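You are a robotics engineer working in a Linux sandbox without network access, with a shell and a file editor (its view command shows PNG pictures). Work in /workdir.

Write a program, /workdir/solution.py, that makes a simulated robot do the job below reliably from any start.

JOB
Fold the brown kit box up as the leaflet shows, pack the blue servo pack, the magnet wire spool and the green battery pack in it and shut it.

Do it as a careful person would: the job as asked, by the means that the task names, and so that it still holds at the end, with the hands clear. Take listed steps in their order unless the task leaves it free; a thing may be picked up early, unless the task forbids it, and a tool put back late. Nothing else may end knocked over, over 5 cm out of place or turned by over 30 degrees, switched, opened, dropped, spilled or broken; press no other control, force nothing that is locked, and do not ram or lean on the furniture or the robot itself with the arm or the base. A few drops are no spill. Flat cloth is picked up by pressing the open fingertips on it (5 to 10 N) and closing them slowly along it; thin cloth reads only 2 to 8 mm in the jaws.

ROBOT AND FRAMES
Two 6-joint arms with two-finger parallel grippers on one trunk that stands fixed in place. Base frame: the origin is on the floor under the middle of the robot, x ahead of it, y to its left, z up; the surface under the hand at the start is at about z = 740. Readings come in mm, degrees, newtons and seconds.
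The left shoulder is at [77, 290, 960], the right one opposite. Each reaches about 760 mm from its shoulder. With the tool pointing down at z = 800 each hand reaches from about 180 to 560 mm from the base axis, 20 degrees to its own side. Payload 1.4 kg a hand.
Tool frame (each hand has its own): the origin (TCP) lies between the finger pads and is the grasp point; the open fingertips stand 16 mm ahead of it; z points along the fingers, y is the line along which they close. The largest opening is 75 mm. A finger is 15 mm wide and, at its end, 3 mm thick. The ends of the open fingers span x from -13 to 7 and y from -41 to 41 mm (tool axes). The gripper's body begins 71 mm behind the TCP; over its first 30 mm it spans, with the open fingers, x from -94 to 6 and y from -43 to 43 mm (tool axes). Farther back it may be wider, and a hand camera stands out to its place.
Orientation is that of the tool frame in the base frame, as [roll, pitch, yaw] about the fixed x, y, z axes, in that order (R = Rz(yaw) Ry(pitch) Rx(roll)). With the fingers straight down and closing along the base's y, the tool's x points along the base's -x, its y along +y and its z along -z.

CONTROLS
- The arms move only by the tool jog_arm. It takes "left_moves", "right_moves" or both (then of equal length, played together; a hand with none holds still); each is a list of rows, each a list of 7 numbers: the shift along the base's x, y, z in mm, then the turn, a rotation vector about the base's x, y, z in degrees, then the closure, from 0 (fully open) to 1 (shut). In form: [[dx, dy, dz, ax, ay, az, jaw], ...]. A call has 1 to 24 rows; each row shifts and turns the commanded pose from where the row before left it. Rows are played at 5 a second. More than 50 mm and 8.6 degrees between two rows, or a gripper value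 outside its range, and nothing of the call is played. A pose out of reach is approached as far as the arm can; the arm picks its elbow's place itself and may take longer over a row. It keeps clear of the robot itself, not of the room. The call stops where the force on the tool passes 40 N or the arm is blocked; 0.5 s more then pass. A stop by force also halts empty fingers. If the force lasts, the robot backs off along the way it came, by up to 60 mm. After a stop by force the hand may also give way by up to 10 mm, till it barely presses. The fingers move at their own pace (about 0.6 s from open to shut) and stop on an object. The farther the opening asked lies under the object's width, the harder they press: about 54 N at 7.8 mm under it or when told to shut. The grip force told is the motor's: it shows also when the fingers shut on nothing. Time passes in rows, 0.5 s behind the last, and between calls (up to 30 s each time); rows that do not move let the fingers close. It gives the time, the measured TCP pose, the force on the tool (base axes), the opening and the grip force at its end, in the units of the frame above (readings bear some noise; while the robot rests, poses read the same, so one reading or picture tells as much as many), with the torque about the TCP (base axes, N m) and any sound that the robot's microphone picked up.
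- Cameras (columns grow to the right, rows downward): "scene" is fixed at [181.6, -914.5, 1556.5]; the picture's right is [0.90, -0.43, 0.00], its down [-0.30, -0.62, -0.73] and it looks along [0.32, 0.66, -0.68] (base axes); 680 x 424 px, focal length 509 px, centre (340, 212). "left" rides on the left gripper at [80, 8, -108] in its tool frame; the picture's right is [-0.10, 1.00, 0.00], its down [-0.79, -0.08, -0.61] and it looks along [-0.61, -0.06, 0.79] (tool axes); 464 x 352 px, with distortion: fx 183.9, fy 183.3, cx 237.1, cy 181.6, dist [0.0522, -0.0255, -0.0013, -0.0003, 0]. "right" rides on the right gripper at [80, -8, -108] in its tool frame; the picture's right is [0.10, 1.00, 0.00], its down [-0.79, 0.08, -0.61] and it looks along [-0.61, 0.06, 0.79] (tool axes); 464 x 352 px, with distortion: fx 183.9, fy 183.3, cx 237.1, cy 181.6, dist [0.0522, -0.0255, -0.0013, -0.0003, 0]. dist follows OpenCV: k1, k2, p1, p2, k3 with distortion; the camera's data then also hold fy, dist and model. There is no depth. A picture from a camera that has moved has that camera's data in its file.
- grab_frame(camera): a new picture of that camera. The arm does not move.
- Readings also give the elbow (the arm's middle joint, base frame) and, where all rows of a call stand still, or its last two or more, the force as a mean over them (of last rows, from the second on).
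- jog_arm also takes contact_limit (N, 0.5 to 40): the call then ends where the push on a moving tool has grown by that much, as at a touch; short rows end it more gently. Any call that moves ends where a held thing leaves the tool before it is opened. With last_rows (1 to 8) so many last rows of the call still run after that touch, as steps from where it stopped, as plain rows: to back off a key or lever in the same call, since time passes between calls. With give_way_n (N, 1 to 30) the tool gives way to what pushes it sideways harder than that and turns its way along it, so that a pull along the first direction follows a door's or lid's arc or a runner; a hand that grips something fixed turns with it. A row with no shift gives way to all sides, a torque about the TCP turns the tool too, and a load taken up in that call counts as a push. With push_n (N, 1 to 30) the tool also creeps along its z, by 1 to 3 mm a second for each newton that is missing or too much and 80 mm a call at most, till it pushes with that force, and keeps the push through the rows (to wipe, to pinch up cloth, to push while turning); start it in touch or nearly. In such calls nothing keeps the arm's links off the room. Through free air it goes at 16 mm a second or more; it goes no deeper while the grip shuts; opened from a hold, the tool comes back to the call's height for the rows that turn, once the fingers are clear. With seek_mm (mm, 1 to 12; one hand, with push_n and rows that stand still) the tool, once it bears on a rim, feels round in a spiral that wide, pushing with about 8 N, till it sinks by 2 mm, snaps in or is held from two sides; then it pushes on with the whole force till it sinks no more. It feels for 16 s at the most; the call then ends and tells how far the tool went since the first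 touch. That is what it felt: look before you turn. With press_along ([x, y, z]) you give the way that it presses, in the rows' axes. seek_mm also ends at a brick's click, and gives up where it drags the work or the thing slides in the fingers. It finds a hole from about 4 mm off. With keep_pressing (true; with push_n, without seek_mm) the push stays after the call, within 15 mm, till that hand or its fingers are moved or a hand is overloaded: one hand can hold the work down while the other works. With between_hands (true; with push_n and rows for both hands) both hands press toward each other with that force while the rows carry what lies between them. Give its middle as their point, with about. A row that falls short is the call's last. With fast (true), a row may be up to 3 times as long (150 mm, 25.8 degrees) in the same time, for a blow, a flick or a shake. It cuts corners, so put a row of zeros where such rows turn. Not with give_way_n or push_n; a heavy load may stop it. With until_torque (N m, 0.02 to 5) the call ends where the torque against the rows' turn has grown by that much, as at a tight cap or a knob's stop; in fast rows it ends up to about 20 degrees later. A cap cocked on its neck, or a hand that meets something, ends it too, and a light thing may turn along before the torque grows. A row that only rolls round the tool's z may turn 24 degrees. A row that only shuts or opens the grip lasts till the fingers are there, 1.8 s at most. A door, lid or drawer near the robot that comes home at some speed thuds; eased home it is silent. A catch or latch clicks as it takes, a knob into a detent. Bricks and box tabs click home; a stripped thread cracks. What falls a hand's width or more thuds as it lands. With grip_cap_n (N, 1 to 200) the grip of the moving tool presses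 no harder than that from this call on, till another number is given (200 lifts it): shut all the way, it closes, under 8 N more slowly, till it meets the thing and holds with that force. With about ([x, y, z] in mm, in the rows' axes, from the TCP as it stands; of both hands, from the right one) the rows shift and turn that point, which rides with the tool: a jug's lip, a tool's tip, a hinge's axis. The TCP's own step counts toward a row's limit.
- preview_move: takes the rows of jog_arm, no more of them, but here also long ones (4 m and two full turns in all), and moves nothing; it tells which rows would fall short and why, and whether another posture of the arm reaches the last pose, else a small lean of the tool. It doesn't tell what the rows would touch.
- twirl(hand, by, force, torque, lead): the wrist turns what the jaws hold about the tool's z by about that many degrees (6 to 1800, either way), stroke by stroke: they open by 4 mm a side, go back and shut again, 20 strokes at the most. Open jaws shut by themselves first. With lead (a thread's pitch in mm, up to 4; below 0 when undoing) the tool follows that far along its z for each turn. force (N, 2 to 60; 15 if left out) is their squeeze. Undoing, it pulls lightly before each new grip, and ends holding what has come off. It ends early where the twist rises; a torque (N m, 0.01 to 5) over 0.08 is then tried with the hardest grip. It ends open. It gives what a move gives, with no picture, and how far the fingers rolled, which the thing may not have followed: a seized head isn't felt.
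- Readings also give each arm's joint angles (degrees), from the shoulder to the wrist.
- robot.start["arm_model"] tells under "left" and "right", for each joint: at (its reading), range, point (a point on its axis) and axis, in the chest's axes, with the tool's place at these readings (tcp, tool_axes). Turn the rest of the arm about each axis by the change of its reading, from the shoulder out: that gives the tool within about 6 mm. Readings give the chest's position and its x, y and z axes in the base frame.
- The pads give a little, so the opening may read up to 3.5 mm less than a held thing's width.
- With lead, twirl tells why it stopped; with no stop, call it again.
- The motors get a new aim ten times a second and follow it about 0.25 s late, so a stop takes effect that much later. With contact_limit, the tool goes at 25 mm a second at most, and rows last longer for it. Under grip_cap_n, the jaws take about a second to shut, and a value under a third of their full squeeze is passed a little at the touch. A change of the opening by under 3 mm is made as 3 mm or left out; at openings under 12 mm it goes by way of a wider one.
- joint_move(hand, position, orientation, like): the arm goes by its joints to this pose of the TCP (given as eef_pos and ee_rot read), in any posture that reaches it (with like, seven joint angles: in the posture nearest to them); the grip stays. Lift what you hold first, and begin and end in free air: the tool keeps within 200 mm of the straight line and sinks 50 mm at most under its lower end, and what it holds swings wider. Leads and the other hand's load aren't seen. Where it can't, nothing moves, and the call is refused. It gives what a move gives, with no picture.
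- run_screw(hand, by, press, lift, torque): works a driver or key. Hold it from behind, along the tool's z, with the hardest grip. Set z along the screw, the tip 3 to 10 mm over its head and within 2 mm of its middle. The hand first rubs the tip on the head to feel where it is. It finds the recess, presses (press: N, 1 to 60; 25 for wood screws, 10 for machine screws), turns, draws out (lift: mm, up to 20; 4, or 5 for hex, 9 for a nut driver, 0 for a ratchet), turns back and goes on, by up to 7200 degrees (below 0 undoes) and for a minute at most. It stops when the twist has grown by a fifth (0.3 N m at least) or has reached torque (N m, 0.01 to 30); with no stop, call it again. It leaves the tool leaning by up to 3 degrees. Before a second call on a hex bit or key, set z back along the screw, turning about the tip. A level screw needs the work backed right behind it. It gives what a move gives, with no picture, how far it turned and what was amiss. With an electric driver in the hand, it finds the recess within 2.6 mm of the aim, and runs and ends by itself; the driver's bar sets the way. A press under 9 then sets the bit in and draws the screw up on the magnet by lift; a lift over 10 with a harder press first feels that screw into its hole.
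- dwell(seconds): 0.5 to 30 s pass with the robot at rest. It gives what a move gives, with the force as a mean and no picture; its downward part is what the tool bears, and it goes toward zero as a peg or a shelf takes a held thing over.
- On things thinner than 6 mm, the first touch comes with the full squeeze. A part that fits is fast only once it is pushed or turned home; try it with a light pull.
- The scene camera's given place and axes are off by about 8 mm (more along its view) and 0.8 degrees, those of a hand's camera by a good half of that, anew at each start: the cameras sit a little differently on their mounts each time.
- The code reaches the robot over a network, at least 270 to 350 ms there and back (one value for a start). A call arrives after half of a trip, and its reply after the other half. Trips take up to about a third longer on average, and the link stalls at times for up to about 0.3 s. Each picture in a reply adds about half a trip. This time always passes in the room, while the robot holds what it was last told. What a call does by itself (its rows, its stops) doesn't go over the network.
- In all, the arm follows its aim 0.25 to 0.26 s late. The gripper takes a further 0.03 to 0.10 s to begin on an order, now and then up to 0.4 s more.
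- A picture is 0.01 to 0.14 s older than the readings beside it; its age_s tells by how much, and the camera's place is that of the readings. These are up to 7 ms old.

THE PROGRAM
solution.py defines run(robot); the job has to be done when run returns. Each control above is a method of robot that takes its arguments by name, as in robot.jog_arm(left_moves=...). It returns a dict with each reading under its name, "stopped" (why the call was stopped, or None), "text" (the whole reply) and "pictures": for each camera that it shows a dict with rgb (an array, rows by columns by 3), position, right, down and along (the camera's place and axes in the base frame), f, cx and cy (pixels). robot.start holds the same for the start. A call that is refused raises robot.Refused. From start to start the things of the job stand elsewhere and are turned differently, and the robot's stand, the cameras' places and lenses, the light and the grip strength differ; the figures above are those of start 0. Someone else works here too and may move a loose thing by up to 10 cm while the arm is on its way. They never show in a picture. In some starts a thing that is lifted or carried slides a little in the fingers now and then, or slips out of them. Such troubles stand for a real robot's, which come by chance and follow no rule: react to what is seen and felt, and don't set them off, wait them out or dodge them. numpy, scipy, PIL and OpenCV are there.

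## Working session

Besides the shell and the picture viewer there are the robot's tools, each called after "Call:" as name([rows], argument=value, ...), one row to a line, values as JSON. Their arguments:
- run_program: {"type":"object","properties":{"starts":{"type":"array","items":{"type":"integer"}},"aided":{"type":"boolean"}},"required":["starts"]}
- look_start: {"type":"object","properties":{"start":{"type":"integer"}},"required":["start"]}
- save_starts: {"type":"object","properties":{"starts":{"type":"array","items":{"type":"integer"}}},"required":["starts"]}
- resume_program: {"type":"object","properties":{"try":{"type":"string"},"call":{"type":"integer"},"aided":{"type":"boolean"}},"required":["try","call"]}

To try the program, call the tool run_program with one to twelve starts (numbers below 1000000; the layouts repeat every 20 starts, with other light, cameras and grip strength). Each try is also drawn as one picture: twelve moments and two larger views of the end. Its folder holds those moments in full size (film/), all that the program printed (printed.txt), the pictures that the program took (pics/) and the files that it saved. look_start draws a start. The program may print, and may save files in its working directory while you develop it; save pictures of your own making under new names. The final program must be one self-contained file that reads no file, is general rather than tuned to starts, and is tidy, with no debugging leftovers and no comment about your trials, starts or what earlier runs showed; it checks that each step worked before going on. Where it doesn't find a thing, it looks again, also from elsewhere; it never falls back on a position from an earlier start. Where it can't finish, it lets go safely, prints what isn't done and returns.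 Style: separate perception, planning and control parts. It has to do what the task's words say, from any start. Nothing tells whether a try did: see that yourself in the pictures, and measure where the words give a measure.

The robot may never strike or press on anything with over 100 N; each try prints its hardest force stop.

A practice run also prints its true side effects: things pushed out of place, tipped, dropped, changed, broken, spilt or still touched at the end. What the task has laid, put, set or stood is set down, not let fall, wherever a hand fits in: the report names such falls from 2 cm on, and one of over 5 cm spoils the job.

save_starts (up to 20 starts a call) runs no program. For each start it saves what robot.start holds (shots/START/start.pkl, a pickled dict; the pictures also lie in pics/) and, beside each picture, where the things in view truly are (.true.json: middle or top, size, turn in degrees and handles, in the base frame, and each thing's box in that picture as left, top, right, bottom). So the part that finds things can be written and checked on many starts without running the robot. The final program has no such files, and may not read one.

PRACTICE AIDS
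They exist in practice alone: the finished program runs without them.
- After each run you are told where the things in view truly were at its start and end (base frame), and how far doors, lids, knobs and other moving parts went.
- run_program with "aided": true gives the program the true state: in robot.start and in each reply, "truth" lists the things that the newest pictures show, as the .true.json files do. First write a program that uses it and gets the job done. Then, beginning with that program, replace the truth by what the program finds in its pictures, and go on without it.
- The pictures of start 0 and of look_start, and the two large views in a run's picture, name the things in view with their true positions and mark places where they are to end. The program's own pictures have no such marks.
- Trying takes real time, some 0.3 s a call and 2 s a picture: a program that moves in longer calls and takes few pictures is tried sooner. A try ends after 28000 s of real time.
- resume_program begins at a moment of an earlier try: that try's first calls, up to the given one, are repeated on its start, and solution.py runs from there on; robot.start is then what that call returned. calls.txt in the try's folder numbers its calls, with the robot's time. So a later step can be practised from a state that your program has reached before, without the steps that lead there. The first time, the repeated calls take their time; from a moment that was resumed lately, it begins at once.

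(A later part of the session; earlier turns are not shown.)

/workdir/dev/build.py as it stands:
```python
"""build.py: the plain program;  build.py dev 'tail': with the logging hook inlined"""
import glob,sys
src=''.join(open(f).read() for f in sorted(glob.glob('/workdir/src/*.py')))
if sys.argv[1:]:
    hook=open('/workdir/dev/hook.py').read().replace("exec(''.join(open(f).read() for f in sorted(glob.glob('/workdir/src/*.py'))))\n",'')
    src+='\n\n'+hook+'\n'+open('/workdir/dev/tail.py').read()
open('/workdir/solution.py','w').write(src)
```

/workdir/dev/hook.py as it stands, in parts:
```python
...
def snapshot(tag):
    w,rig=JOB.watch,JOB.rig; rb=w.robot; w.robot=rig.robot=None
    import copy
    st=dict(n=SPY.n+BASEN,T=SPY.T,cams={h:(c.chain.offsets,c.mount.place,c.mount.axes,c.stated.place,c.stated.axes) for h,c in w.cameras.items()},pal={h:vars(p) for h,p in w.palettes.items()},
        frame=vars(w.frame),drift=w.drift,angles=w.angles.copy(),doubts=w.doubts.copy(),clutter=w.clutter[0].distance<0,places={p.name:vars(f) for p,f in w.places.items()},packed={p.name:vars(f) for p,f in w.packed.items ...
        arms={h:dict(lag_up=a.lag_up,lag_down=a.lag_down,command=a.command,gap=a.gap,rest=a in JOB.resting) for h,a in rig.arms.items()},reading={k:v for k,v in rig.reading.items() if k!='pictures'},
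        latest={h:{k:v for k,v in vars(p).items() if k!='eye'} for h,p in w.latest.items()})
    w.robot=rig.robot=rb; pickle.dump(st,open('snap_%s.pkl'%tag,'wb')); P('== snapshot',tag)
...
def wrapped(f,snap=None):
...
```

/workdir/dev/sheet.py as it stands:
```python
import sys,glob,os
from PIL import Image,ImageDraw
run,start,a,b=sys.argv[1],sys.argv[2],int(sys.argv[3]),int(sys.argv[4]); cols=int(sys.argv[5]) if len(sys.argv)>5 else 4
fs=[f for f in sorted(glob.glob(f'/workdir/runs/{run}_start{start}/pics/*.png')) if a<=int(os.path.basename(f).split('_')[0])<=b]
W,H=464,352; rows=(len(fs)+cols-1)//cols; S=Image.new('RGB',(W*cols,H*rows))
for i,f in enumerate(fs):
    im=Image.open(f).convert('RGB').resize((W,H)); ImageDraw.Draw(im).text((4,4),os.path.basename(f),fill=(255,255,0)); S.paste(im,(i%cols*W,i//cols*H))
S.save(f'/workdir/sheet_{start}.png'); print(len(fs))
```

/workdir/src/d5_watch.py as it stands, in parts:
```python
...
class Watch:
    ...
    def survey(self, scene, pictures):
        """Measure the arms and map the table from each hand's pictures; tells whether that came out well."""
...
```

View /workdir/sheet_123.png

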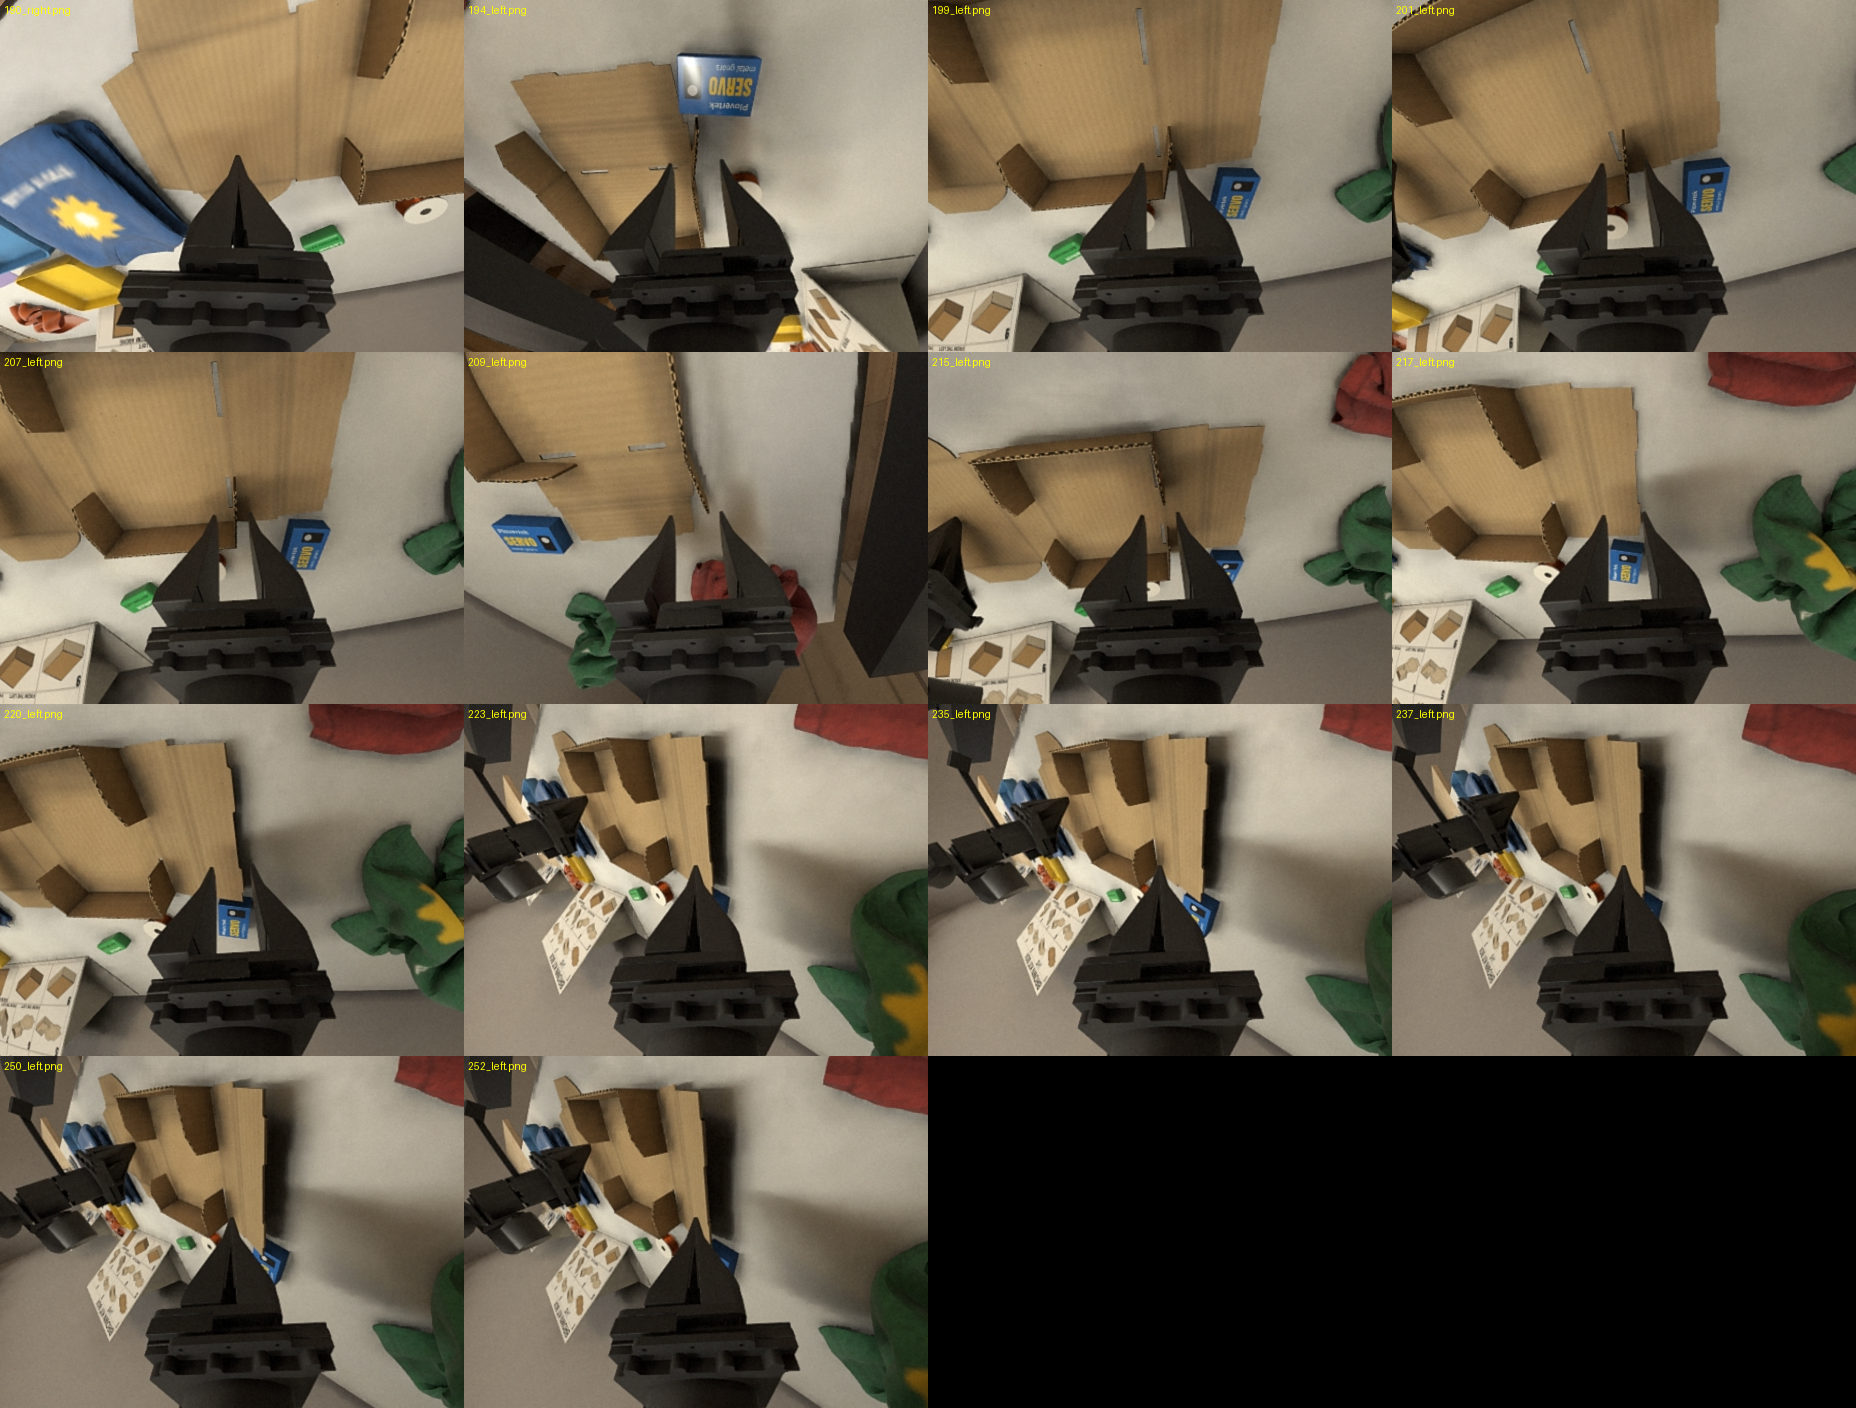

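View /workdir/sheet_138.png

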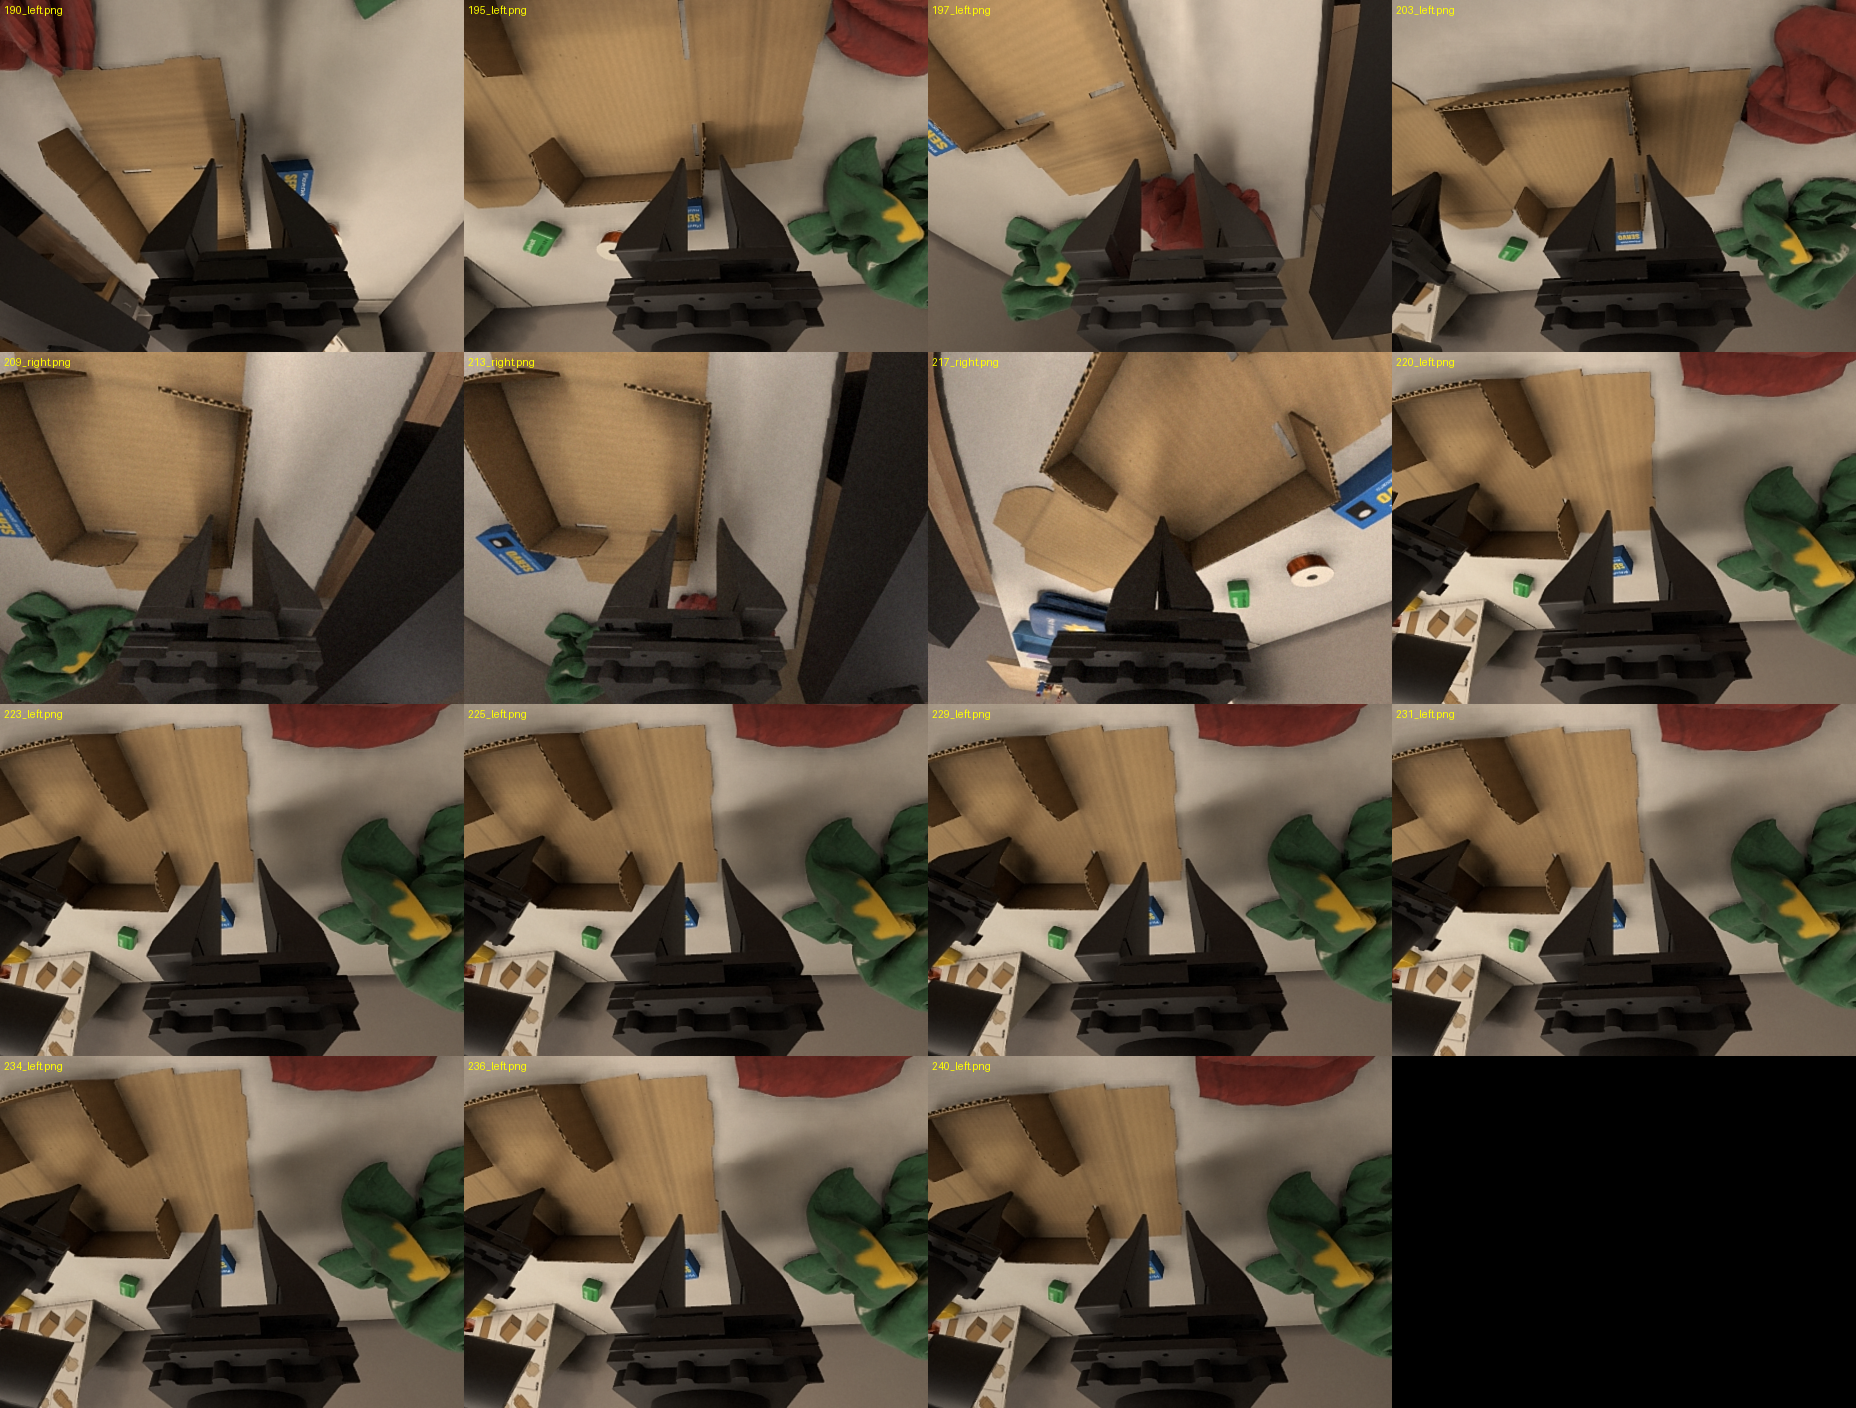

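```bash
cd /workdir && python dev/sheet.py 090 128 461 527; cp sheet_128.png sheet_128a.png; python dev/sheet.py 090 130 667 788; cat > dev/tail.py <<'E'
def run(robot):
    def f(job):
        job.survey(); snapshot('0')
    wrapped(f)(robot)
E
python dev/build.py dev; cat src/d5_watch.py; sed -n 660,811p runs/090_start130/calls.txt | cut -c1-60 | paste - - - - - - | cut -c1-220; sed -n 420,515p runs/090_start128/calls.txt | paste - - - - - - | cut -c1-220
```

```text
16
20


# =====================================================================================================
# Perception: what is known of the work place
# =====================================================================================================

class Watch:
    """Keeps the box's frame and folds, the clutter and the parts' places (of packed ones: in the box frame) up to
    date from pictures."""

    def __init__(self, robot):
        self.robot = robot
        self.cameras = {hand: HandCamera(hand, robot.start) for hand in HANDS}
        self.chains = {hand: camera.chain for hand, camera in self.cameras.items()}
        self.palettes, self.latest, self.places, self.packed = {}, {}, {}, {}
        self.frame, self.drift, self.clutter = BASE, 0.0, []
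        self.angles, self.doubts = np.zeros((2, len(PANELS)))
        self.other_cases, self.askew, self.sighted = [], set(), None

    def grab(self, camera):
        return Picture(self.robot.grab_frame(camera=camera)["pictures"][camera])

    def angle(self, panel):
        return self.angles[PANEL_NAMES.index(panel)]

    def sure_of(self, panels):
        return (self.doubts[panel_numbers(*panels)] < KNOWN).all()

    def expect(self, case, *other_cases):
        """The box is handled.  Each case tells how its folds may come out, as {panel: (angle, doubt)}; with no
        doubt, a fold is locked.  The next picture that can tell them apart decides."""
        self.angles, self.doubts = self.folds(case)
        self.other_cases, self.drift = other_cases, max(self.drift, 8)

    def folds(self, case):
        angles, doubts = self.angles.copy(), self.doubts.copy()
        for number, fold in zip(panel_numbers(*case), case.values()):
            angles[number], doubts[number] = fold
        return angles, doubts

    def disturb(self, panel, doubt):
        number = PANEL_NAMES.index(panel)
        if self.doubts[number] or not self.angles[number]:
            self.doubts[number] = max(doubt, self.doubts[number])

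    def doubt_folds(self, doubt):
        """Widen the doubt of all folds that have been touched and aren't locked, so that it also takes in the other cases."""
        angles, doubts = map(np.array, zip(*[self.folds(case) for case in ({}, *self.other_cases)]))
        self.angles, self.other_cases = angles.mean(0), ()
        self.doubts = np.maximum(doubts.max(0), doubt * doubts.any(0)) + np.ptp(angles, axis=0) / 4

    def loose_panels(self):
        return [name for name in PANEL_NAMES if not self.sure_of([name])]

    def place_of(self, part):
        return self.frame.carrying(self.packed[part]) if part in self.packed else self.places.get(part)

    def note_part(self, part, place):
        self.places.pop(part, None)
        self.packed.pop(part, None)
        self.askew.discard(part)
        inside = place and self.frame.relative(place)
        if place and (np.abs(inside.origin[:2]) < (80, 70)).all():
            self.packed[part] = Frame(vec(*inside.origin[:2], CARD), inside.yaw)
        elif place:
            self.places[part] = place

    def seated(self, part):
        """Whether a part lies flat in the box, and in the way of neither the lid nor the parts that are still to come."""
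        place = self.packed.get(part)
        return (place and part not in self.askew and part.fits_at(place)
                and all(part.room_to(place, other) > 8 for other in PARTS if other not in self.packed))

    def slabs(self, box=True, without=None):
        parts = [Slab(patch(self.place_of(part).to_base(part.outline()[0]), 4), part.size[2] + CARD)
                 for part in PARTS if part is not without and (part in self.places or part in self.packed and box)]
        return self.clutter + parts + (box_slabs(self.frame, self.angles) if box else [])

    def guess_frame(self, pictures):
        """A first frame for the flat blank, from a picture of the scene camera."""
        picture = pictures[-1].tint(Palette.learn(pictures))
        eye = picture.eye.from_base(Frame(vec(380, 30, TABLE_Z), 0.0))
        seen = BoxFit(picture, Sighting(eye, pose_play(eye, 60, 17, 6, 0.6), self.angles, self.doubts)).solve(6000)
        spin = picture.eye.axes @ seen.eye.axes.T
        ray = spin @ -seen.eye.place
        return Frame(picture.eye.place + ray * (TABLE_Z - picture.eye.place[2]) / ray[2], heading(spin @ X)), seen.good

    def survey(self, scene, pictures):
        """Measure the arms and map the table from each hand's pictures; tells whether that came out well."""
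        frame, found = self.guess_frame(scene)
        views = {self.cameras[hand]: [] for hand in pictures}
        for camera, seen in views.items():
            self.palettes[camera.hand] = Palette.learn(pictures[camera.hand])
            for picture in pictures[camera.hand]:
                self.latest[camera.hand] = picture.tint(self.palettes[camera.hand])
                eye = picture.eye.from_base(frame)
                play = pose_play(eye, *((15, 1.5) if found else (60, 15)), 10, 4, eye.place + 60 * Z)
                seen.append((picture, BoxFit(picture, Sighting(eye, play, self.angles, self.doubts)).solve(2500 if found else 8000)))
            if sum(sighting.good for _, sighting in seen) < 3:
                return False
        self.frame, misfit = calibrate(frame, views)
        eyes = [(picture, sighting.eye.to_base(self.frame)) for seen in views.values() for picture, sighting in seen if sighting.good]
        for part in PARTS:
            place, fit = max((find_part(picture, eye, part) for picture, eye in eyes), key=lambda find: find[1])
            if fit > PART_FOUND:
                self.places[part] = place
        self.clutter = [find_clutter(eyes, self.frame, self.places.values())]
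        return misfit < 1.5

    def box_fit(self, picture, eye, drift, case):
        eye = eye.from_base(self.frame)
        return BoxFit(picture, Sighting(eye, pose_play(eye, drift, drift / 3, 3.5, 0.8), *self.folds(case)))

    def foresee(self, hand, position, axes):
        """What a picture from this pose of the hand would leave in doubt."""
        fit = self.box_fit(self.latest[hand], self.cameras[hand].mount.on(position, axes), max(self.drift, 8), {})
        return fit.sighting(fit.start, foreseen=True)

    def sight(self, picture, eye, case):
        """The box in a picture: near its last place or, if it shows much better so, farther off."""
        seen = self.box_fit(picture, eye, self.drift + 2, case).solve(600 + int(40 * self.drift))
        if seen.match < 0.8:
            moved = self.box_fit(picture, eye, 55, case).solve(5000)
            turned = norm(turn_of(moved.eye.axes @ eye.from_base(self.frame).axes.T))
            if moved.match > 0.75 and moved.support > 1.3 * seen.support + 8 and turned < 50:
                return moved
        return seen

    def see_box(self, hand):
        """Look for the box with a hand's camera.  Gives the box's frame as that arm has to take it for work
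        under its fingers, or None if the picture doesn't tell."""
        camera = self.cameras[hand]
        picture = self.latest[hand] = self.grab(hand).tint(self.palettes[hand])
        self.sighted = camera.eye(picture).from_base(self.frame)
        seen, *rivals = sorted((self.sight(picture, camera.eye(picture), case) for case in ({}, *self.other_cases)),
                               key=lambda sighting: -sighting.evidence)
        if any(seen.evidence - rival.evidence < 4 and np.abs(seen.angles - rival.angles).max() > 25 for rival in rivals):
            return None
        (position, axes), (own_position, own_axes) = camera.tool(picture), seen.eye.carrier(camera.mount)
        spin = axes @ own_axes.T
        spot = (position + axes @ FINGERTIP) * vec(1, 1, 0) + TABLE_Z * Z
        own_spot = own_position + spin.T @ (spot - position)
        if not seen.good or seen.doubt_at(own_spot) > 4:
            return None
        yaw = heading(spin @ X)
        self.frame = Frame((position - spin @ own_position) * vec(1, 1, 0) + TABLE_Z * Z, yaw)
        self.angles, self.other_cases, self.sighted = np.minimum(seen.angles, STEEPEST), [], seen.eye
        self.doubts = np.where(seen.doubts > 0, np.maximum(seen.doubts, 2), 0)
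        self.drift = min(self.drift, seen.doubt_at(ZERO))
        return Frame(spot - turn(Z, yaw) @ own_spot, yaw)

    def see_parts(self, hand, parts):
        """Look for parts with a hand's camera; gives those that it shows well."""
        picture = self.latest[hand] = self.grab(hand).tint(self.palettes[hand])
        eye = self.cameras[hand].eye(picture)
        finds = {part: find_part(picture, eye, part) for part in parts}
        found = {part: place for part, (place, fit) in finds.items() if fit > PART_FOUND and norm(place.origin - eye.place) < 480}
        for part, place in found.items():
            self.note_part(part, place)
        return found

    def find_packed(self, hand, part):
        """A packed part's frame in the box's, and its fit, in the picture that see_box took last."""
        picture, eye = self.latest[hand], self.sighted
        place, fit = find_part(picture, eye.to_base(BASE), part, BASE.carrying(self.packed[part]), clear_of_box(picture, eye, self.angles))
        return BASE.relative(place), fit

    def see_load(self, hand, part, source, grip):
        """The middle of a carried part's foot, in the tool frame.  The part shows just as it would at its source with the
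        tool at the pose of the grip."""
        picture = self.grab(hand).tint(self.palettes[hand])
        place, fit = find_part(picture, self.cameras[hand].mount.on(*grip), part, source)
        return ((place if fit > 0.4 else source).origin - grip[0]) @ grip[1] * vec(1, 0, 1)
660 1574.4 s jog_arm	661 1575.6 s jog_arm	662 1576.9 s jog_arm	663 1577.2 s grab_frame	664 1579.9 s jog_arm	665 1581.2 s jog_arm
666 1582.4 s jog_arm	667 1583.7 s jog_arm	668 1585.0 s jog_arm	669 1586.2 s jog_arm	670 1587.5 s jog_arm	671 1588.8 s jog_arm
672 1590.0 s jog_arm	673 1591.3 s jog_arm	674 1592.5 s jog_arm	675 1593.8 s jog_arm	676 1595.1 s jog_arm	677 1596.3 s jog_arm
678 1597.6 s jog_arm	679 1601.6 s jog_arm	680 1601.9 s grab_frame	681 1607.5 s jog_arm	682 1607.8 s grab_frame	683 1611.7 s jog_arm
684 1612.0 s grab_frame	685 1613.8 s jog_arm	686 1617.6 s jog_arm	687 1618.9 s jog_arm	688 1620.2 s jog_arm	689 1621.4 s jog_arm
690 1622.7 s jog_arm	691 1623.9 s jog_arm	692 1625.2 s jog_arm	693 1626.5 s jog_arm	694 1627.7 s jog_arm	695 1629.0 s jog_arm
696 1630.2 s jog_arm	697 1631.5 s jog_arm	698 1632.8 s jog_arm	699 1634.0 s jog_arm	700 1635.3 s jog_arm	701 1636.6 s jog_arm
702 1636.9 s grab_frame	703 1639.6 s jog_arm	704 1640.9 s jog_arm	705 1642.2 s jog_arm	706 1643.4 s jog_arm	707 1644.7 s jog_arm
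708 1646.0 s jog_arm	709 1647.3 s jog_arm	710 1649.6 s jog_arm	711 1650.9 s jog_arm	712 1652.0 s jog_arm	713 1653.2 s jog_arm
714 1654.5 s jog_arm	715 1656.0 s jog_arm	716 1657.2 s jog_arm	717 1658.5 s jog_arm	718 1658.9 s grab_frame	719 1663.3 s jog_arm
720 1663.7 s grab_frame	721 1668.7 s jog_arm	722 1669.1 s grab_frame	723 1672.5 s jog_arm	724 1676.5 s jog_arm	725 1676.8 s grab_frame
726 1679.1 s jog_arm	727 1680.4 s jog_arm	728 1681.7 s jog_arm	729 1682.9 s jog_arm	730 1684.2 s jog_arm	731 1685.5 s jog_arm
732 1686.7 s jog_arm	733 1688.1 s jog_arm	734 1689.3 s jog_arm	735 1690.6 s jog_arm	736 1692.4 s jog_arm	737 1692.7 s grab_frame
738 1697.8 s jog_arm	739 1698.2 s grab_frame	740 1702.6 s jog_arm	741 1703.0 s grab_frame	742 1708.0 s jog_arm	743 1708.3 s grab_frame
744 1710.7 s jog_arm	745 1711.9 s jog_arm	746 1713.2 s jog_arm	747 1714.5 s jog_arm	748 1715.7 s jog_arm	749 1717.0 s jog_arm
750 1718.3 s jog_arm	751 1719.5 s jog_arm	752 1721.3 s jog_arm	753 1722.5 s jog_arm	754 1723.8 s jog_arm	755 1725.6 s jog_arm
756 1726.8 s jog_arm	757 1728.1 s jog_arm	758 1728.5 s grab_frame	759 1733.9 s jog_arm	760 1735.1 s jog_arm	761 1735.4 s grab_frame
762 1749.2 s jog_arm	763 1749.5 s grab_frame	764 1751.9 s jog_arm	765 1752.2 s grab_frame	766 1754.5 s jog_arm	767 1755.8 s jog_arm
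768 1757.1 s jog_arm	769 1758.3 s jog_arm	770 1759.6 s jog_arm	771 1760.9 s jog_arm	772 1762.3 s jog_arm	773 1764.2 s jog_arm
774 1765.5 s jog_arm	775 1766.7 s jog_arm	776 1768.0 s jog_arm	777 1769.2 s jog_arm	778 1771.0 s jog_arm	779 1771.4 s grab_frame
780 1775.9 s jog_arm	781 1776.2 s grab_frame	782 1780.4 s jog_arm	783 1780.8 s grab_frame	784 1784.9 s jog_arm	785 1785.3 s grab_frame
786 1787.7 s jog_arm	787 1788.9 s jog_arm	788 1790.2 s jog_arm	789 1791.5 s jog_arm	790 1792.7 s jog_arm	791 1794.0 s jog_arm
792 1795.3 s jog_arm	793 1796.5 s jog_arm	794 1797.8 s jog_arm	795 1799.3 s jog_arm	796 1800.5 s jog_arm	797 1802.4 s jog_arm
798 1803.7 s jog_arm	799 1804.9 s jog_arm	800 1806.2 s jog_arm	801 1807.5 s jog_arm	802 1807.8 s grab_frame	803 1812.1 s jog_arm
804 1812.5 s grab_frame	805 1817.4 s jog_arm	806 1817.8 s grab_frame	807 1822.2 s jog_arm	808 1825.7 s jog_arm	809 1826.0 s grab_frame
810 1831.3 s jog_arm	811 1834.6 s jog_arm				
420 1008.5 s jog_arm	421 1011.5 s jog_arm	422 1011.8 s grab_frame	423 1019.0 s jog_arm	424 1021.1 s jog_arm	425 1024.8 s jog_arm
426 1025.1 s grab_frame	427 1027.1 s jog_arm	428 1029.5 s jog_arm	429 1031.8 s jog_arm	430 1033.0 s jog_arm	431 1038.7 s jog_arm
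432 1043.2 s jog_arm	433 1043.5 s grab_frame	434 1044.4 s grab_frame	435 1046.2 s jog_arm	436 1047.4 s jog_arm	437 1049.0 s jog_arm
438 1050.1 s joint_move	439 1055.7 s jog_arm	440 1060.2 s jog_arm	441 1062.0 s jog_arm	442 1064.4 s jog_arm	443 1067.4 s jog_arm
444 1067.8 s grab_frame	445 1070.2 s jog_arm	446 1075.5 s jog_arm	447 1075.9 s grab_frame	448 1081.0 s jog_arm	449 1081.3 s grab_frame
450 1083.4 s jog_arm	451 1085.8 s jog_arm	452 1088.1 s jog_arm	453 1089.3 s jog_arm	454 1095.0 s jog_arm	455 1099.5 s jog_arm
456 1099.8 s grab_frame	457 1100.6 s grab_frame	458 1102.4 s jog_arm	459 1103.4 s jog_arm	460 1105.0 s jog_arm	461 1106.1 s joint_move
462 1111.8 s jog_arm	463 1116.2 s jog_arm	464 1118.0 s jog_arm	465 1120.5 s jog_arm	466 1123.6 s jog_arm	467 1123.9 s grab_frame
468 1126.5 s jog_arm	469 1131.8 s jog_arm	470 1132.2 s grab_frame	471 1137.3 s jog_arm	472 1137.7 s grab_frame	473 1139.7 s jog_arm
474 1142.2 s jog_arm	475 1144.4 s jog_arm	476 1145.6 s jog_arm	477 1151.4 s jog_arm	478 1155.9 s jog_arm	479 1156.2 s grab_frame
480 1157.1 s grab_frame	481 1158.9 s jog_arm	482 1160.0 s jog_arm	483 1161.7 s jog_arm	484 1162.7 s joint_move	485 1168.3 s jog_arm
486 1172.8 s jog_arm	487 1174.6 s jog_arm	488 1177.1 s jog_arm	489 1180.1 s jog_arm	490 1180.4 s grab_frame	491 1182.8 s jog_arm
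492 1188.1 s jog_arm	493 1188.4 s grab_frame	494 1193.1 s jog_arm	495 1193.4 s grab_frame	496 1195.5 s jog_arm	497 1197.7 s jog_arm
498 1199.9 s jog_arm	499 1201.2 s jog_arm	500 1206.9 s jog_arm	501 1211.3 s jog_arm	502 1211.6 s grab_frame	503 1212.5 s grab_frame
504 1214.4 s jog_arm	505 1215.5 s jog_arm	506 1217.2 s jog_arm	507 1218.3 s joint_move	508 1224.0 s jog_arm	509 1228.4 s jog_arm
510 1230.3 s jog_arm	511 1232.8 s jog_arm	512 1235.8 s jog_arm	513 1236.1 s grab_frame	514 1238.8 s jog_arm	515 1242.4 s jog_arm
```

Call:
run_program(starts=[123,138,128,130], aided=true)

```text
start 123: the program ran to its end; ended at 48 s after 22 calls; force stops 0; side effects: none; picture: runs/091_start123/film.png
truly, at the start (base frame, mm): brown kit box middle [342.0, 32.0, 741.0], turned 155.0 degrees; blue servo pack middle [526.0, 123.0, 752.0], turned 157.0 degrees; brown kit box inside top [341.0, 31.0, 743.0], turned 155.0 degrees; magnet wire spool middle [520.0, -8.0, 751.0], turned -102.0 degrees; green battery pack middle [545.0, -137.0, 751.0], turned -77.0 degrees; brown kit box left lid wing middle [349.0, -187.0, 741.0], turned to 0.0 degrees (shut 90.0, open 0.0); brown kit box right front ear middle [286.0, 169.0, 741.0], turned to -0.0 degrees (shut 90.0, open 0.0); brown kit box left back ear middle [399.0, -103.0, 741.0], turned to 0.0 degrees (shut 90.0, open 0.0); brown kit box front wall middle [384.0, 123.0, 741.0], turned to -0.0 degrees (shut 90.0, open 0.0); brown kit box wall top middle [395.0, 148.0, 741.0], turned to -0.0 degrees (shut 90.0, open 0.0); brown kit box lid middle [261.0, -143.0, 741.0], turned to 0.0 degrees (shut 90.0, open 0.0); brown kit box right side middle [243.0, 78.0, 741.0], turned to -0.0 degrees (shut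 90.0, open 0.0); brown kit box inner wall middle [407.0, 173.0, 741.0], turned to 0.0 degrees (shut 90.0, open 0.0); brown kit box back wall middle [300.0, -58.0, 741.0], turned to -0.0 degrees (shut 90.0, open 0.0); brown kit box lid flap middle [224.0, -224.0, 741.0], turned to 0.0 degrees (shut 90.0, open 0.0); red t-shirt middle [294.0, 352.0, 774.0], its own corners (two of the hem, then the upper outer ends) [[249.0, 346.0, 743.0], [290.0, 339.0, 741.0], [341.0, 279.0, 741.0], [275.0, 453.0, 741.0]], the middle of its top edge [349.0, 366.0, 747.0], 21% lying open
truly, at the end (base frame, mm): brown kit box middle [342.0, 32.0, 741.0], turned 155.0 degrees; blue servo pack middle [526.0, 123.0, 752.0], turned 157.0 degrees; brown kit box inside top [341.0, 31.0, 743.0], turned 155.0 degrees; magnet wire spool middle [520.0, -8.0, 751.0], turned -102.0 degrees; green battery pack middle [545.0, -137.0, 751.0], turned -77.0 degrees; brown kit box left back ear middle [399.0, -103.0, 741.0], turned to 0.0 degrees (shut 90.0, open 0.0); brown kit box back wall middle [300.0, -58.0, 741.0], turned to -0.0 degrees (shut 90.0, open 0.0); brown kit box left lid wing middle [349.0, -187.0, 741.0], turned to 0.0 degrees (shut 90.0, open 0.0); red t-shirt middle [294.0, 352.0, 774.0], its own corners (two of the hem, then the upper outer ends) [[249.0, 346.0, 743.0], [290.0, 339.0, 741.0], [341.0, 279.0, 741.0], [275.0, 453.0, 741.0]], the middle of its top edge [349.0, 366.0, 747.0], 21% lying open; brown kit box lid middle [261.0, -143.0, 741.0], turned to 0.0 degrees (shut 90.0, open 0.0); brown kit box left side middle [441.0, -13.0, 741.0], turned to -0.0 degrees (shut 90.0, open 0.0); brown kit box lid flap middle [224.0, -224.0, 741.0], turned to 0.0 degrees (shut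 90.0, open 0.0); brown kit box right back ear middle [202.0, -12.0, 741.0], turned to 0.0 degrees (shut 90.0, open 0.0); brown kit box right lid wing middle [171.0, -105.0, 741.0], turned to 0.0 degrees (shut 90.0, open 0.0); brown kit box right side middle [243.0, 78.0, 741.0], turned to -0.0 degrees (shut 90.0, open 0.0); brown kit box right front ear middle [286.0, 169.0, 741.0], turned to -0.0 degrees (shut 90.0, open 0.0)
truly, parts that move: brown kit box left lid wing turns from 90 (shut) to 0 (open) degrees: 0 at the start, 0 to 0 on the way, 0 at the end; brown kit box right front ear turns from 90 (shut) to 0 (open) degrees: -0 at the start, -0 to -0 on the way, -0 at the end; brown kit box left back ear turns from 90 (shut) to 0 (open) degrees: 0 at the start, 0 to 0 on the way, 0 at the end; brown kit box front wall turns from 90 (shut) to 0 (open) degrees: -0 at the start, -0 to -0 on the way, -0 at the end; brown kit box wall top turns from 90 (shut) to 0 (open) degrees: -0 at the start, -0 to -0 on the way, -0 at the end; brown kit box lid turns from 90 (shut) to 0 (open) degrees: 0 at the start, 0 to 0 on the way, 0 at the end; brown kit box right side turns from 90 (shut) to 0 (open) degrees: -0 at the start, -0 to -0 on the way, -0 at the end; brown kit box inner wall turns from 90 (shut) to 0 (open) degrees: 0 at the start, 0 to 0 on the way, 0 at the end

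start 138: the program ran to its end; ended at 47 s after 22 calls; force stops 0; side effects: none; picture: runs/091_start138/film.png
truly, at the start (base frame, mm): brown kit box middle [295.0, -95.0, 741.0], turned -161.0 degrees; blue servo pack middle [525.0, -1.0, 752.0], turned -90.0 degrees; brown kit box inside top [296.0, -97.0, 743.0], turned -161.0 degrees; magnet wire spool middle [513.0, -101.0, 751.0], turned 90.0 degrees; green battery pack middle [550.0, -216.0, 751.0], turned 132.0 degrees; brown kit box lid middle [358.0, -278.0, 741.0], turned to 0.0 degrees (shut 90.0, open 0.0); brown kit box back wall middle [328.0, -189.0, 741.0], turned to -0.0 degrees (shut 90.0, open 0.0); brown kit box right lid wing middle [267.0, -313.0, 741.0], turned to 0.0 degrees (shut 90.0, open 0.0); brown kit box right back ear middle [225.0, -224.0, 741.0], turned to 0.0 degrees (shut 90.0, open 0.0); brown kit box lid flap middle [388.0, -363.0, 741.0], turned to 0.0 degrees (shut 90.0, open 0.0); brown kit box left lid wing middle [452.0, -249.0, 741.0], turned to 0.0 degrees (shut 90.0, open 0.0); brown kit box left back ear middle [430.0, -153.0, 741.0], turned to 0.0 degrees (shut 90.0, open 0.0); brown kit box inner wall middle [245.0, 51.0, 741.0], turned to 0.0 degrees (shut 90.0, open 0.0); brown kit box wall top middle [254.0, 25.0, 741.0], turned to -0.0 degrees (shut 90.0, open 0.0); brown kit box right side middle [193.0, -131.0, 741.0], turned to -0.0 degrees (shut 90.0, open 0.0); brown kit box front wall middle [263.0, -2.0, 741.0], turned to -0.0 degrees (shut 90.0, open 0.0)
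truly, at the end (base frame, mm): brown kit box middle [295.0, -95.0, 741.0], turned -161.0 degrees; blue servo pack middle [525.0, -1.0, 752.0], turned -90.0 degrees; brown kit box inside top [296.0, -97.0, 743.0], turned -161.0 degrees; magnet wire spool middle [513.0, -101.0, 751.0], turned 90.0 degrees; green battery pack middle [550.0, -216.0, 751.0], turned 132.0 degrees; brown kit box left side middle [398.0, -60.0, 741.0], turned to -0.0 degrees (shut 90.0, open 0.0); brown kit box back wall middle [328.0, -189.0, 741.0], turned to -0.0 degrees (shut 90.0, open 0.0); brown kit box left back ear middle [430.0, -153.0, 741.0], turned to 0.0 degrees (shut 90.0, open 0.0); red t-shirt middle [295.0, 251.0, 775.0], its own corners (two of the hem, then the upper outer ends) [[250.0, 246.0, 743.0], [290.0, 239.0, 741.0], [341.0, 179.0, 741.0], [275.0, 353.0, 741.0]], the middle of its top edge [349.0, 266.0, 747.0], 20% lying open; brown kit box front wall middle [263.0, -2.0, 741.0], turned to -0.0 degrees (shut 90.0, open 0.0); brown kit box left front ear middle [365.0, 35.0, 741.0], turned to -0.0 degrees (shut 90.0, open 0.0); brown kit box lid middle [358.0, -278.0, 741.0], turned to 0.0 degrees (shut 90.0, open 0.0); brown kit box left lid wing middle [452.0, -249.0, 741.0], turned to 0.0 degrees (shut 90.0, open 0.0); brown kit box right side middle [193.0, -131.0, 741.0], turned to -0.0 degrees (shut 90.0, open 0.0); brown kit box right back ear middle [225.0, -224.0, 741.0], turned to 0.0 degrees (shut 90.0, open 0.0); brown kit box wall top middle [254.0, 25.0, 741.0], turned to -0.0 degrees (shut 90.0, open 0.0)
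truly, parts that move: brown kit box lid turns from 90 (shut) to 0 (open) degrees: 0 at the start, 0 to 0 on the way, 0 at the end; brown kit box back wall turns from 90 (shut) to 0 (open) degrees: -0 at the start, -0 to -0 on the way, -0 at the end; brown kit box right lid wing turns from 90 (shut) to 0 (open) degrees: 0 at the start, 0 to 0 on the way, 0 at the end; brown kit box right back ear turns from 90 (shut) to 0 (open) degrees: 0 at the start, 0 to 0 on the way, 0 at the end; brown kit box lid flap turns from 90 (shut) to 0 (open) degrees: 0 at the start, 0 to 0 on the way, 0 at the end; brown kit box left lid wing turns from 90 (shut) to 0 (open) degrees: 0 at the start, 0 to 0 on the way, 0 at the end; brown kit box left back ear turns from 90 (shut) to 0 (open) degrees: 0 at the start, 0 to 0 on the way, 0 at the end; brown kit box inner wall turns from 90 (shut) to 0 (open) degrees: 0 at the start, 0 to 0 on the way, 0 at the end

start 128: the program ran to its end; ended at 46 s after 22 calls; force stops 0; side effects: none; picture: runs/091_start128/film.png
truly, at the start (base frame, mm): brown kit box middle [340.0, 105.0, 741.0], turned -176.0 degrees; blue servo pack middle [556.0, 125.0, 752.0], turned 101.0 degrees; brown kit box inside top [340.0, 104.0, 743.0], turned -176.0 degrees; magnet wire spool middle [507.0, 4.0, 751.0], turned -4.0 degrees; green battery pack middle [524.0, -105.0, 751.0], turned 173.0 degrees; brown kit box inner wall middle [328.0, 260.0, 741.0], turned to 0.0 degrees (shut 90.0, open 0.0); brown kit box wall top middle [330.0, 232.0, 741.0], turned to -0.0 degrees (shut 90.0, open 0.0); brown kit box front wall middle [332.0, 204.0, 741.0], turned to -0.0 degrees (shut 90.0, open 0.0); brown kit box left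 front ear middle [440.0, 214.0, 741.0], turned to -0.0 degrees (shut 90.0, open 0.0); red t-shirt middle [295.0, 402.0, 775.0], its own corners (two of the hem, then the upper outer ends) [[250.0, 396.0, 743.0], [290.0, 389.0, 741.0], [341.0, 329.0, 741.0], [275.0, 503.0, 741.0]], the middle of its top edge [349.0, 416.0, 747.0], 20% lying open; brown kit box right front ear middle [224.0, 197.0, 741.0], turned to -0.0 degrees (shut 90.0, open 0.0); brown kit box left side middle [448.0, 113.0, 741.0], turned to -0.0 degrees (shut 90.0, open 0.0); brown kit box right lid wing middle [256.0, -98.0, 741.0], turned to 0.0 degrees (shut 90.0, open 0.0); brown kit box right back ear middle [239.0, -1.0, 741.0], turned to 0.0 degrees (shut 90.0, open 0.0); brown kit box lid middle [354.0, -87.0, 741.0], turned to 0.0 degrees (shut 90.0, open 0.0); brown kit box right side middle [231.0, 97.0, 741.0], turned to -0.0 degrees (shut 90.0, open 0.0)
truly, at the end (base frame, mm): brown kit box middle [340.0, 105.0, 741.0], turned -176.0 degrees; blue servo pack middle [556.0, 125.0, 752.0], turned 101.0 degrees; brown kit box inside top [340.0, 104.0, 743.0], turned -176.0 degrees; magnet wire spool middle [507.0, 4.0, 751.0], turned -4.0 degrees; green battery pack middle [524.0, -105.0, 751.0], turned 173.0 degrees; brown kit box lid middle [354.0, -87.0, 741.0], turned to 0.0 degrees (shut 90.0, open 0.0); brown kit box lid flap middle [361.0, -177.0, 741.0], turned to 0.0 degrees (shut 90.0, open 0.0); brown kit box right lid wing middle [256.0, -98.0, 741.0], turned to 0.0 degrees (shut 90.0, open 0.0); red t-shirt middle [295.0, 402.0, 775.0], its own corners (two of the hem, then the upper outer ends) [[250.0, 396.0, 743.0], [290.0, 389.0, 741.0], [341.0, 329.0, 741.0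], [275.0, 503.0, 741.0]], the middle of its top edge [349.0, 416.0, 747.0], 20% lying open; brown kit box left lid wing middle [452.0, -83.0, 741.0], turned to 0.0 degrees (shut 90.0, open 0.0); brown kit box back wall middle [347.0, 6.0, 741.0], turned to -0.0 degrees (shut 90.0, open 0.0); brown kit box right back ear middle [239.0, -1.0, 741.0], turned to 0.0 degrees (shut 90.0, open 0.0); brown kit box inner wall middle [328.0, 260.0, 741.0], turned to 0.0 degrees (shut 90.0, open 0.0); brown kit box left back ear middle [455.0, 15.0, 741.0], turned to 0.0 degrees (shut 90.0, open 0.0); brown kit box wall top middle [330.0, 232.0, 741.0], turned to -0.0 degrees (shut 90.0, open 0.0); brown kit box front wall middle [332.0, 204.0, 741.0], turned to -0.0 degrees (shut 90.0, open 0.0)
truly, parts that move: brown kit box inner wall turns from 90 (shut) to 0 (open) degrees: 0 at the start, 0 to 0 on the way, 0 at the end; brown kit box wall top turns from 90 (shut) to 0 (open) degrees: -0 at the start, -0 to -0 on the way, -0 at the end; brown kit box front wall turns from 90 (shut) to 0 (open) degrees: -0 at the start, -0 to -0 on the way, -0 at the end; brown kit box left front ear turns from 90 (shut) to 0 (open) degrees: -0 at the start, -0 to -0 on the way, -0 at the end; brown kit box right front ear turns from 90 (shut) to 0 (open) degrees: -0 at the start, -0 to -0 on the way, -0 at the end; brown kit box left side turns from 90 (shut) to 0 (open) degrees: -0 at the start, -0 to -0 on the way, -0 at the end; brown kit box right lid wing turns from 90 (shut) to 0 (open) degrees: 0 at the start, 0 to 0 on the way, 0 at the end; brown kit box right back ear turns from 90 (shut) to 0 (open) degrees: 0 at the start, 0 to 0 on the way, 0 at the end

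start 130: the program ran to its end; ended at 48 s after 22 calls; force stops 0; side effects: none; picture: runs/091_start130/film.png
truly, at the start (base frame, mm): brown kit box middle [447.0, 5.0, 741.0], turned 174.0 degrees; blue servo pack middle [627.0, 34.0, 752.0], turned -22.0 degrees; brown kit box inside top [447.0, 3.0, 743.0], turned 174.0 degrees; magnet wire spool middle [649.0, -117.0, 751.0], turned -42.0 degrees; green battery pack middle [626.0, -201.0, 751.0], turned 111.0 degrees; brown kit box right front ear middle [350.0, 116.0, 741.0], turned to -0.0 degrees (shut 90.0, open 0.0); brown kit box right side middle [339.0, 16.0, 741.0], turned to -0.0 degrees (shut 90.0, open 0.0); brown kit box front wall middle [457.0, 104.0, 741.0], turned to -0.0 degrees (shut 90.0, open 0.0); brown kit box wall top middle [460.0, 131.0, 741.0], turned to -0.0 degrees (shut 90.0, open 0.0); brown kit box right lid wing middle [328.0, -180.0, 741.0], turned to 0.0 degrees (shut 90.0, open 0.0); brown kit box inner wall middle [463.0, 159.0, 741.0], turned to 0.0 degrees (shut 90.0, open 0.0); brown kit box right back ear middle [328.0, -82.0, 741.0], turned to 0.0 degrees (shut 90.0, open 0.0); red t-shirt middle [395.0, 302.0, 775.0], its own corners (two of the hem, then the upper outer ends) [[349.0, 296.0, 743.0], [390.0, 289.0, 741.0], [441.0, 230.0, 741.0], [375.0, 404.0, 741.0]], the middle of its top edge [448.0, 316.0, 747.0], 20% lying open; brown kit box lid middle [426.0, -187.0, 741.0], turned to 0.0 degrees (shut 90.0, open 0.0); brown kit box back wall middle [436.0, -94.0, 741.0], turned to -0.0 degrees (shut 90.0, open 0.0); brown kit box lid flap middle [417.0, -276.0, 741.0], turned to 0.0 degrees (shut 90.0, open 0.0)
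truly, at the end (base frame, mm): brown kit box middle [447.0, 5.0, 741.0], turned 174.0 degrees; blue servo pack middle [627.0, 34.0, 752.0], turned -22.0 degrees; brown kit box inside top [447.0, 3.0, 743.0], turned 174.0 degrees; magnet wire spool middle [649.0, -117.0, 751.0], turned -42.0 degrees; green battery pack middle [626.0, -201.0, 751.0], turned 111.0 degrees; brown kit box right back ear middle [328.0, -82.0, 741.0], turned to 0.0 degrees (shut 90.0, open 0.0); brown kit box right lid wing middle [328.0, -180.0, 741.0], turned to 0.0 degrees (shut 90.0, open 0.0); brown kit box back wall middle [436.0, -94.0, 741.0], turned to -0.0 degrees (shut 90.0, open 0.0); brown kit box lid middle [426.0, -187.0, 741.0], turned to 0.0 degrees (shut 90.0, open 0.0); brown kit box right side middle [339.0, 16.0, 741.0], turned to -0.0 degrees (shut 90.0, open 0.0); red t-shirt middle [395.0, 302.0, 775.0], its own corners (two of the hem, then the upper outer ends) [[349.0, 296.0, 743.0], [390.0, 289.0, 741.0], [441.0, 230.0, 741.0], [375.0, 404.0, 741.0]], the middle of its top edge [448.0, 316.0, 747.0], 20% lying open; brown kit box lid flap middle [417.0, -276.0, 741.0], turned to 0.0 degrees (shut 90.0, open 0.0); brown kit box left lid wing middle [523.0, -201.0, 741.0], turned to 0.0 degrees (shut 90.0, open 0.0); brown kit box left back ear middle [544.0, -105.0, 741.0], turned to 0.0 degrees (shut 90.0, open 0.0); brown kit box left side middle [555.0, -7.0, 741.0], turned to -0.0 degrees (shut 90.0, open 0.0); brown kit box right front ear middle [350.0, 116.0, 741.0], turned to -0.0 degrees (shut 90.0, open 0.0)
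truly, parts that move: brown kit box right front ear turns from 90 (shut) to 0 (open) degrees: -0 at the start, -0 to -0 on the way, -0 at the end; brown kit box right side turns from 90 (shut) to 0 (open) degrees: -0 at the start, -0 to -0 on the way, -0 at the end; brown kit box front wall turns from 90 (shut) to 0 (open) degrees: -0 at the start, -0 to -0 on the way, -0 at the end; brown kit box wall top turns from 90 (shut) to 0 (open) degrees: -0 at the start, -0 to -0 on the way, -0 at the end; brown kit box right lid wing turns from 90 (shut) to 0 (open) degrees: 0 at the start, 0 to 0 on the way, 0 at the end; brown kit box inner wall turns from 90 (shut) to 0 (open) degrees: 0 at the start, 0 to 0 on the way, 0 at the end; brown kit box right back ear turns from 90 (shut) to 0 (open) degrees: 0 at the start, 0 to 0 on the way, 0 at the end; brown kit box lid turns from 90 (shut) to 0 (open) degrees: 0 at the start, 0 to 0 on the way, 0 at the end
```

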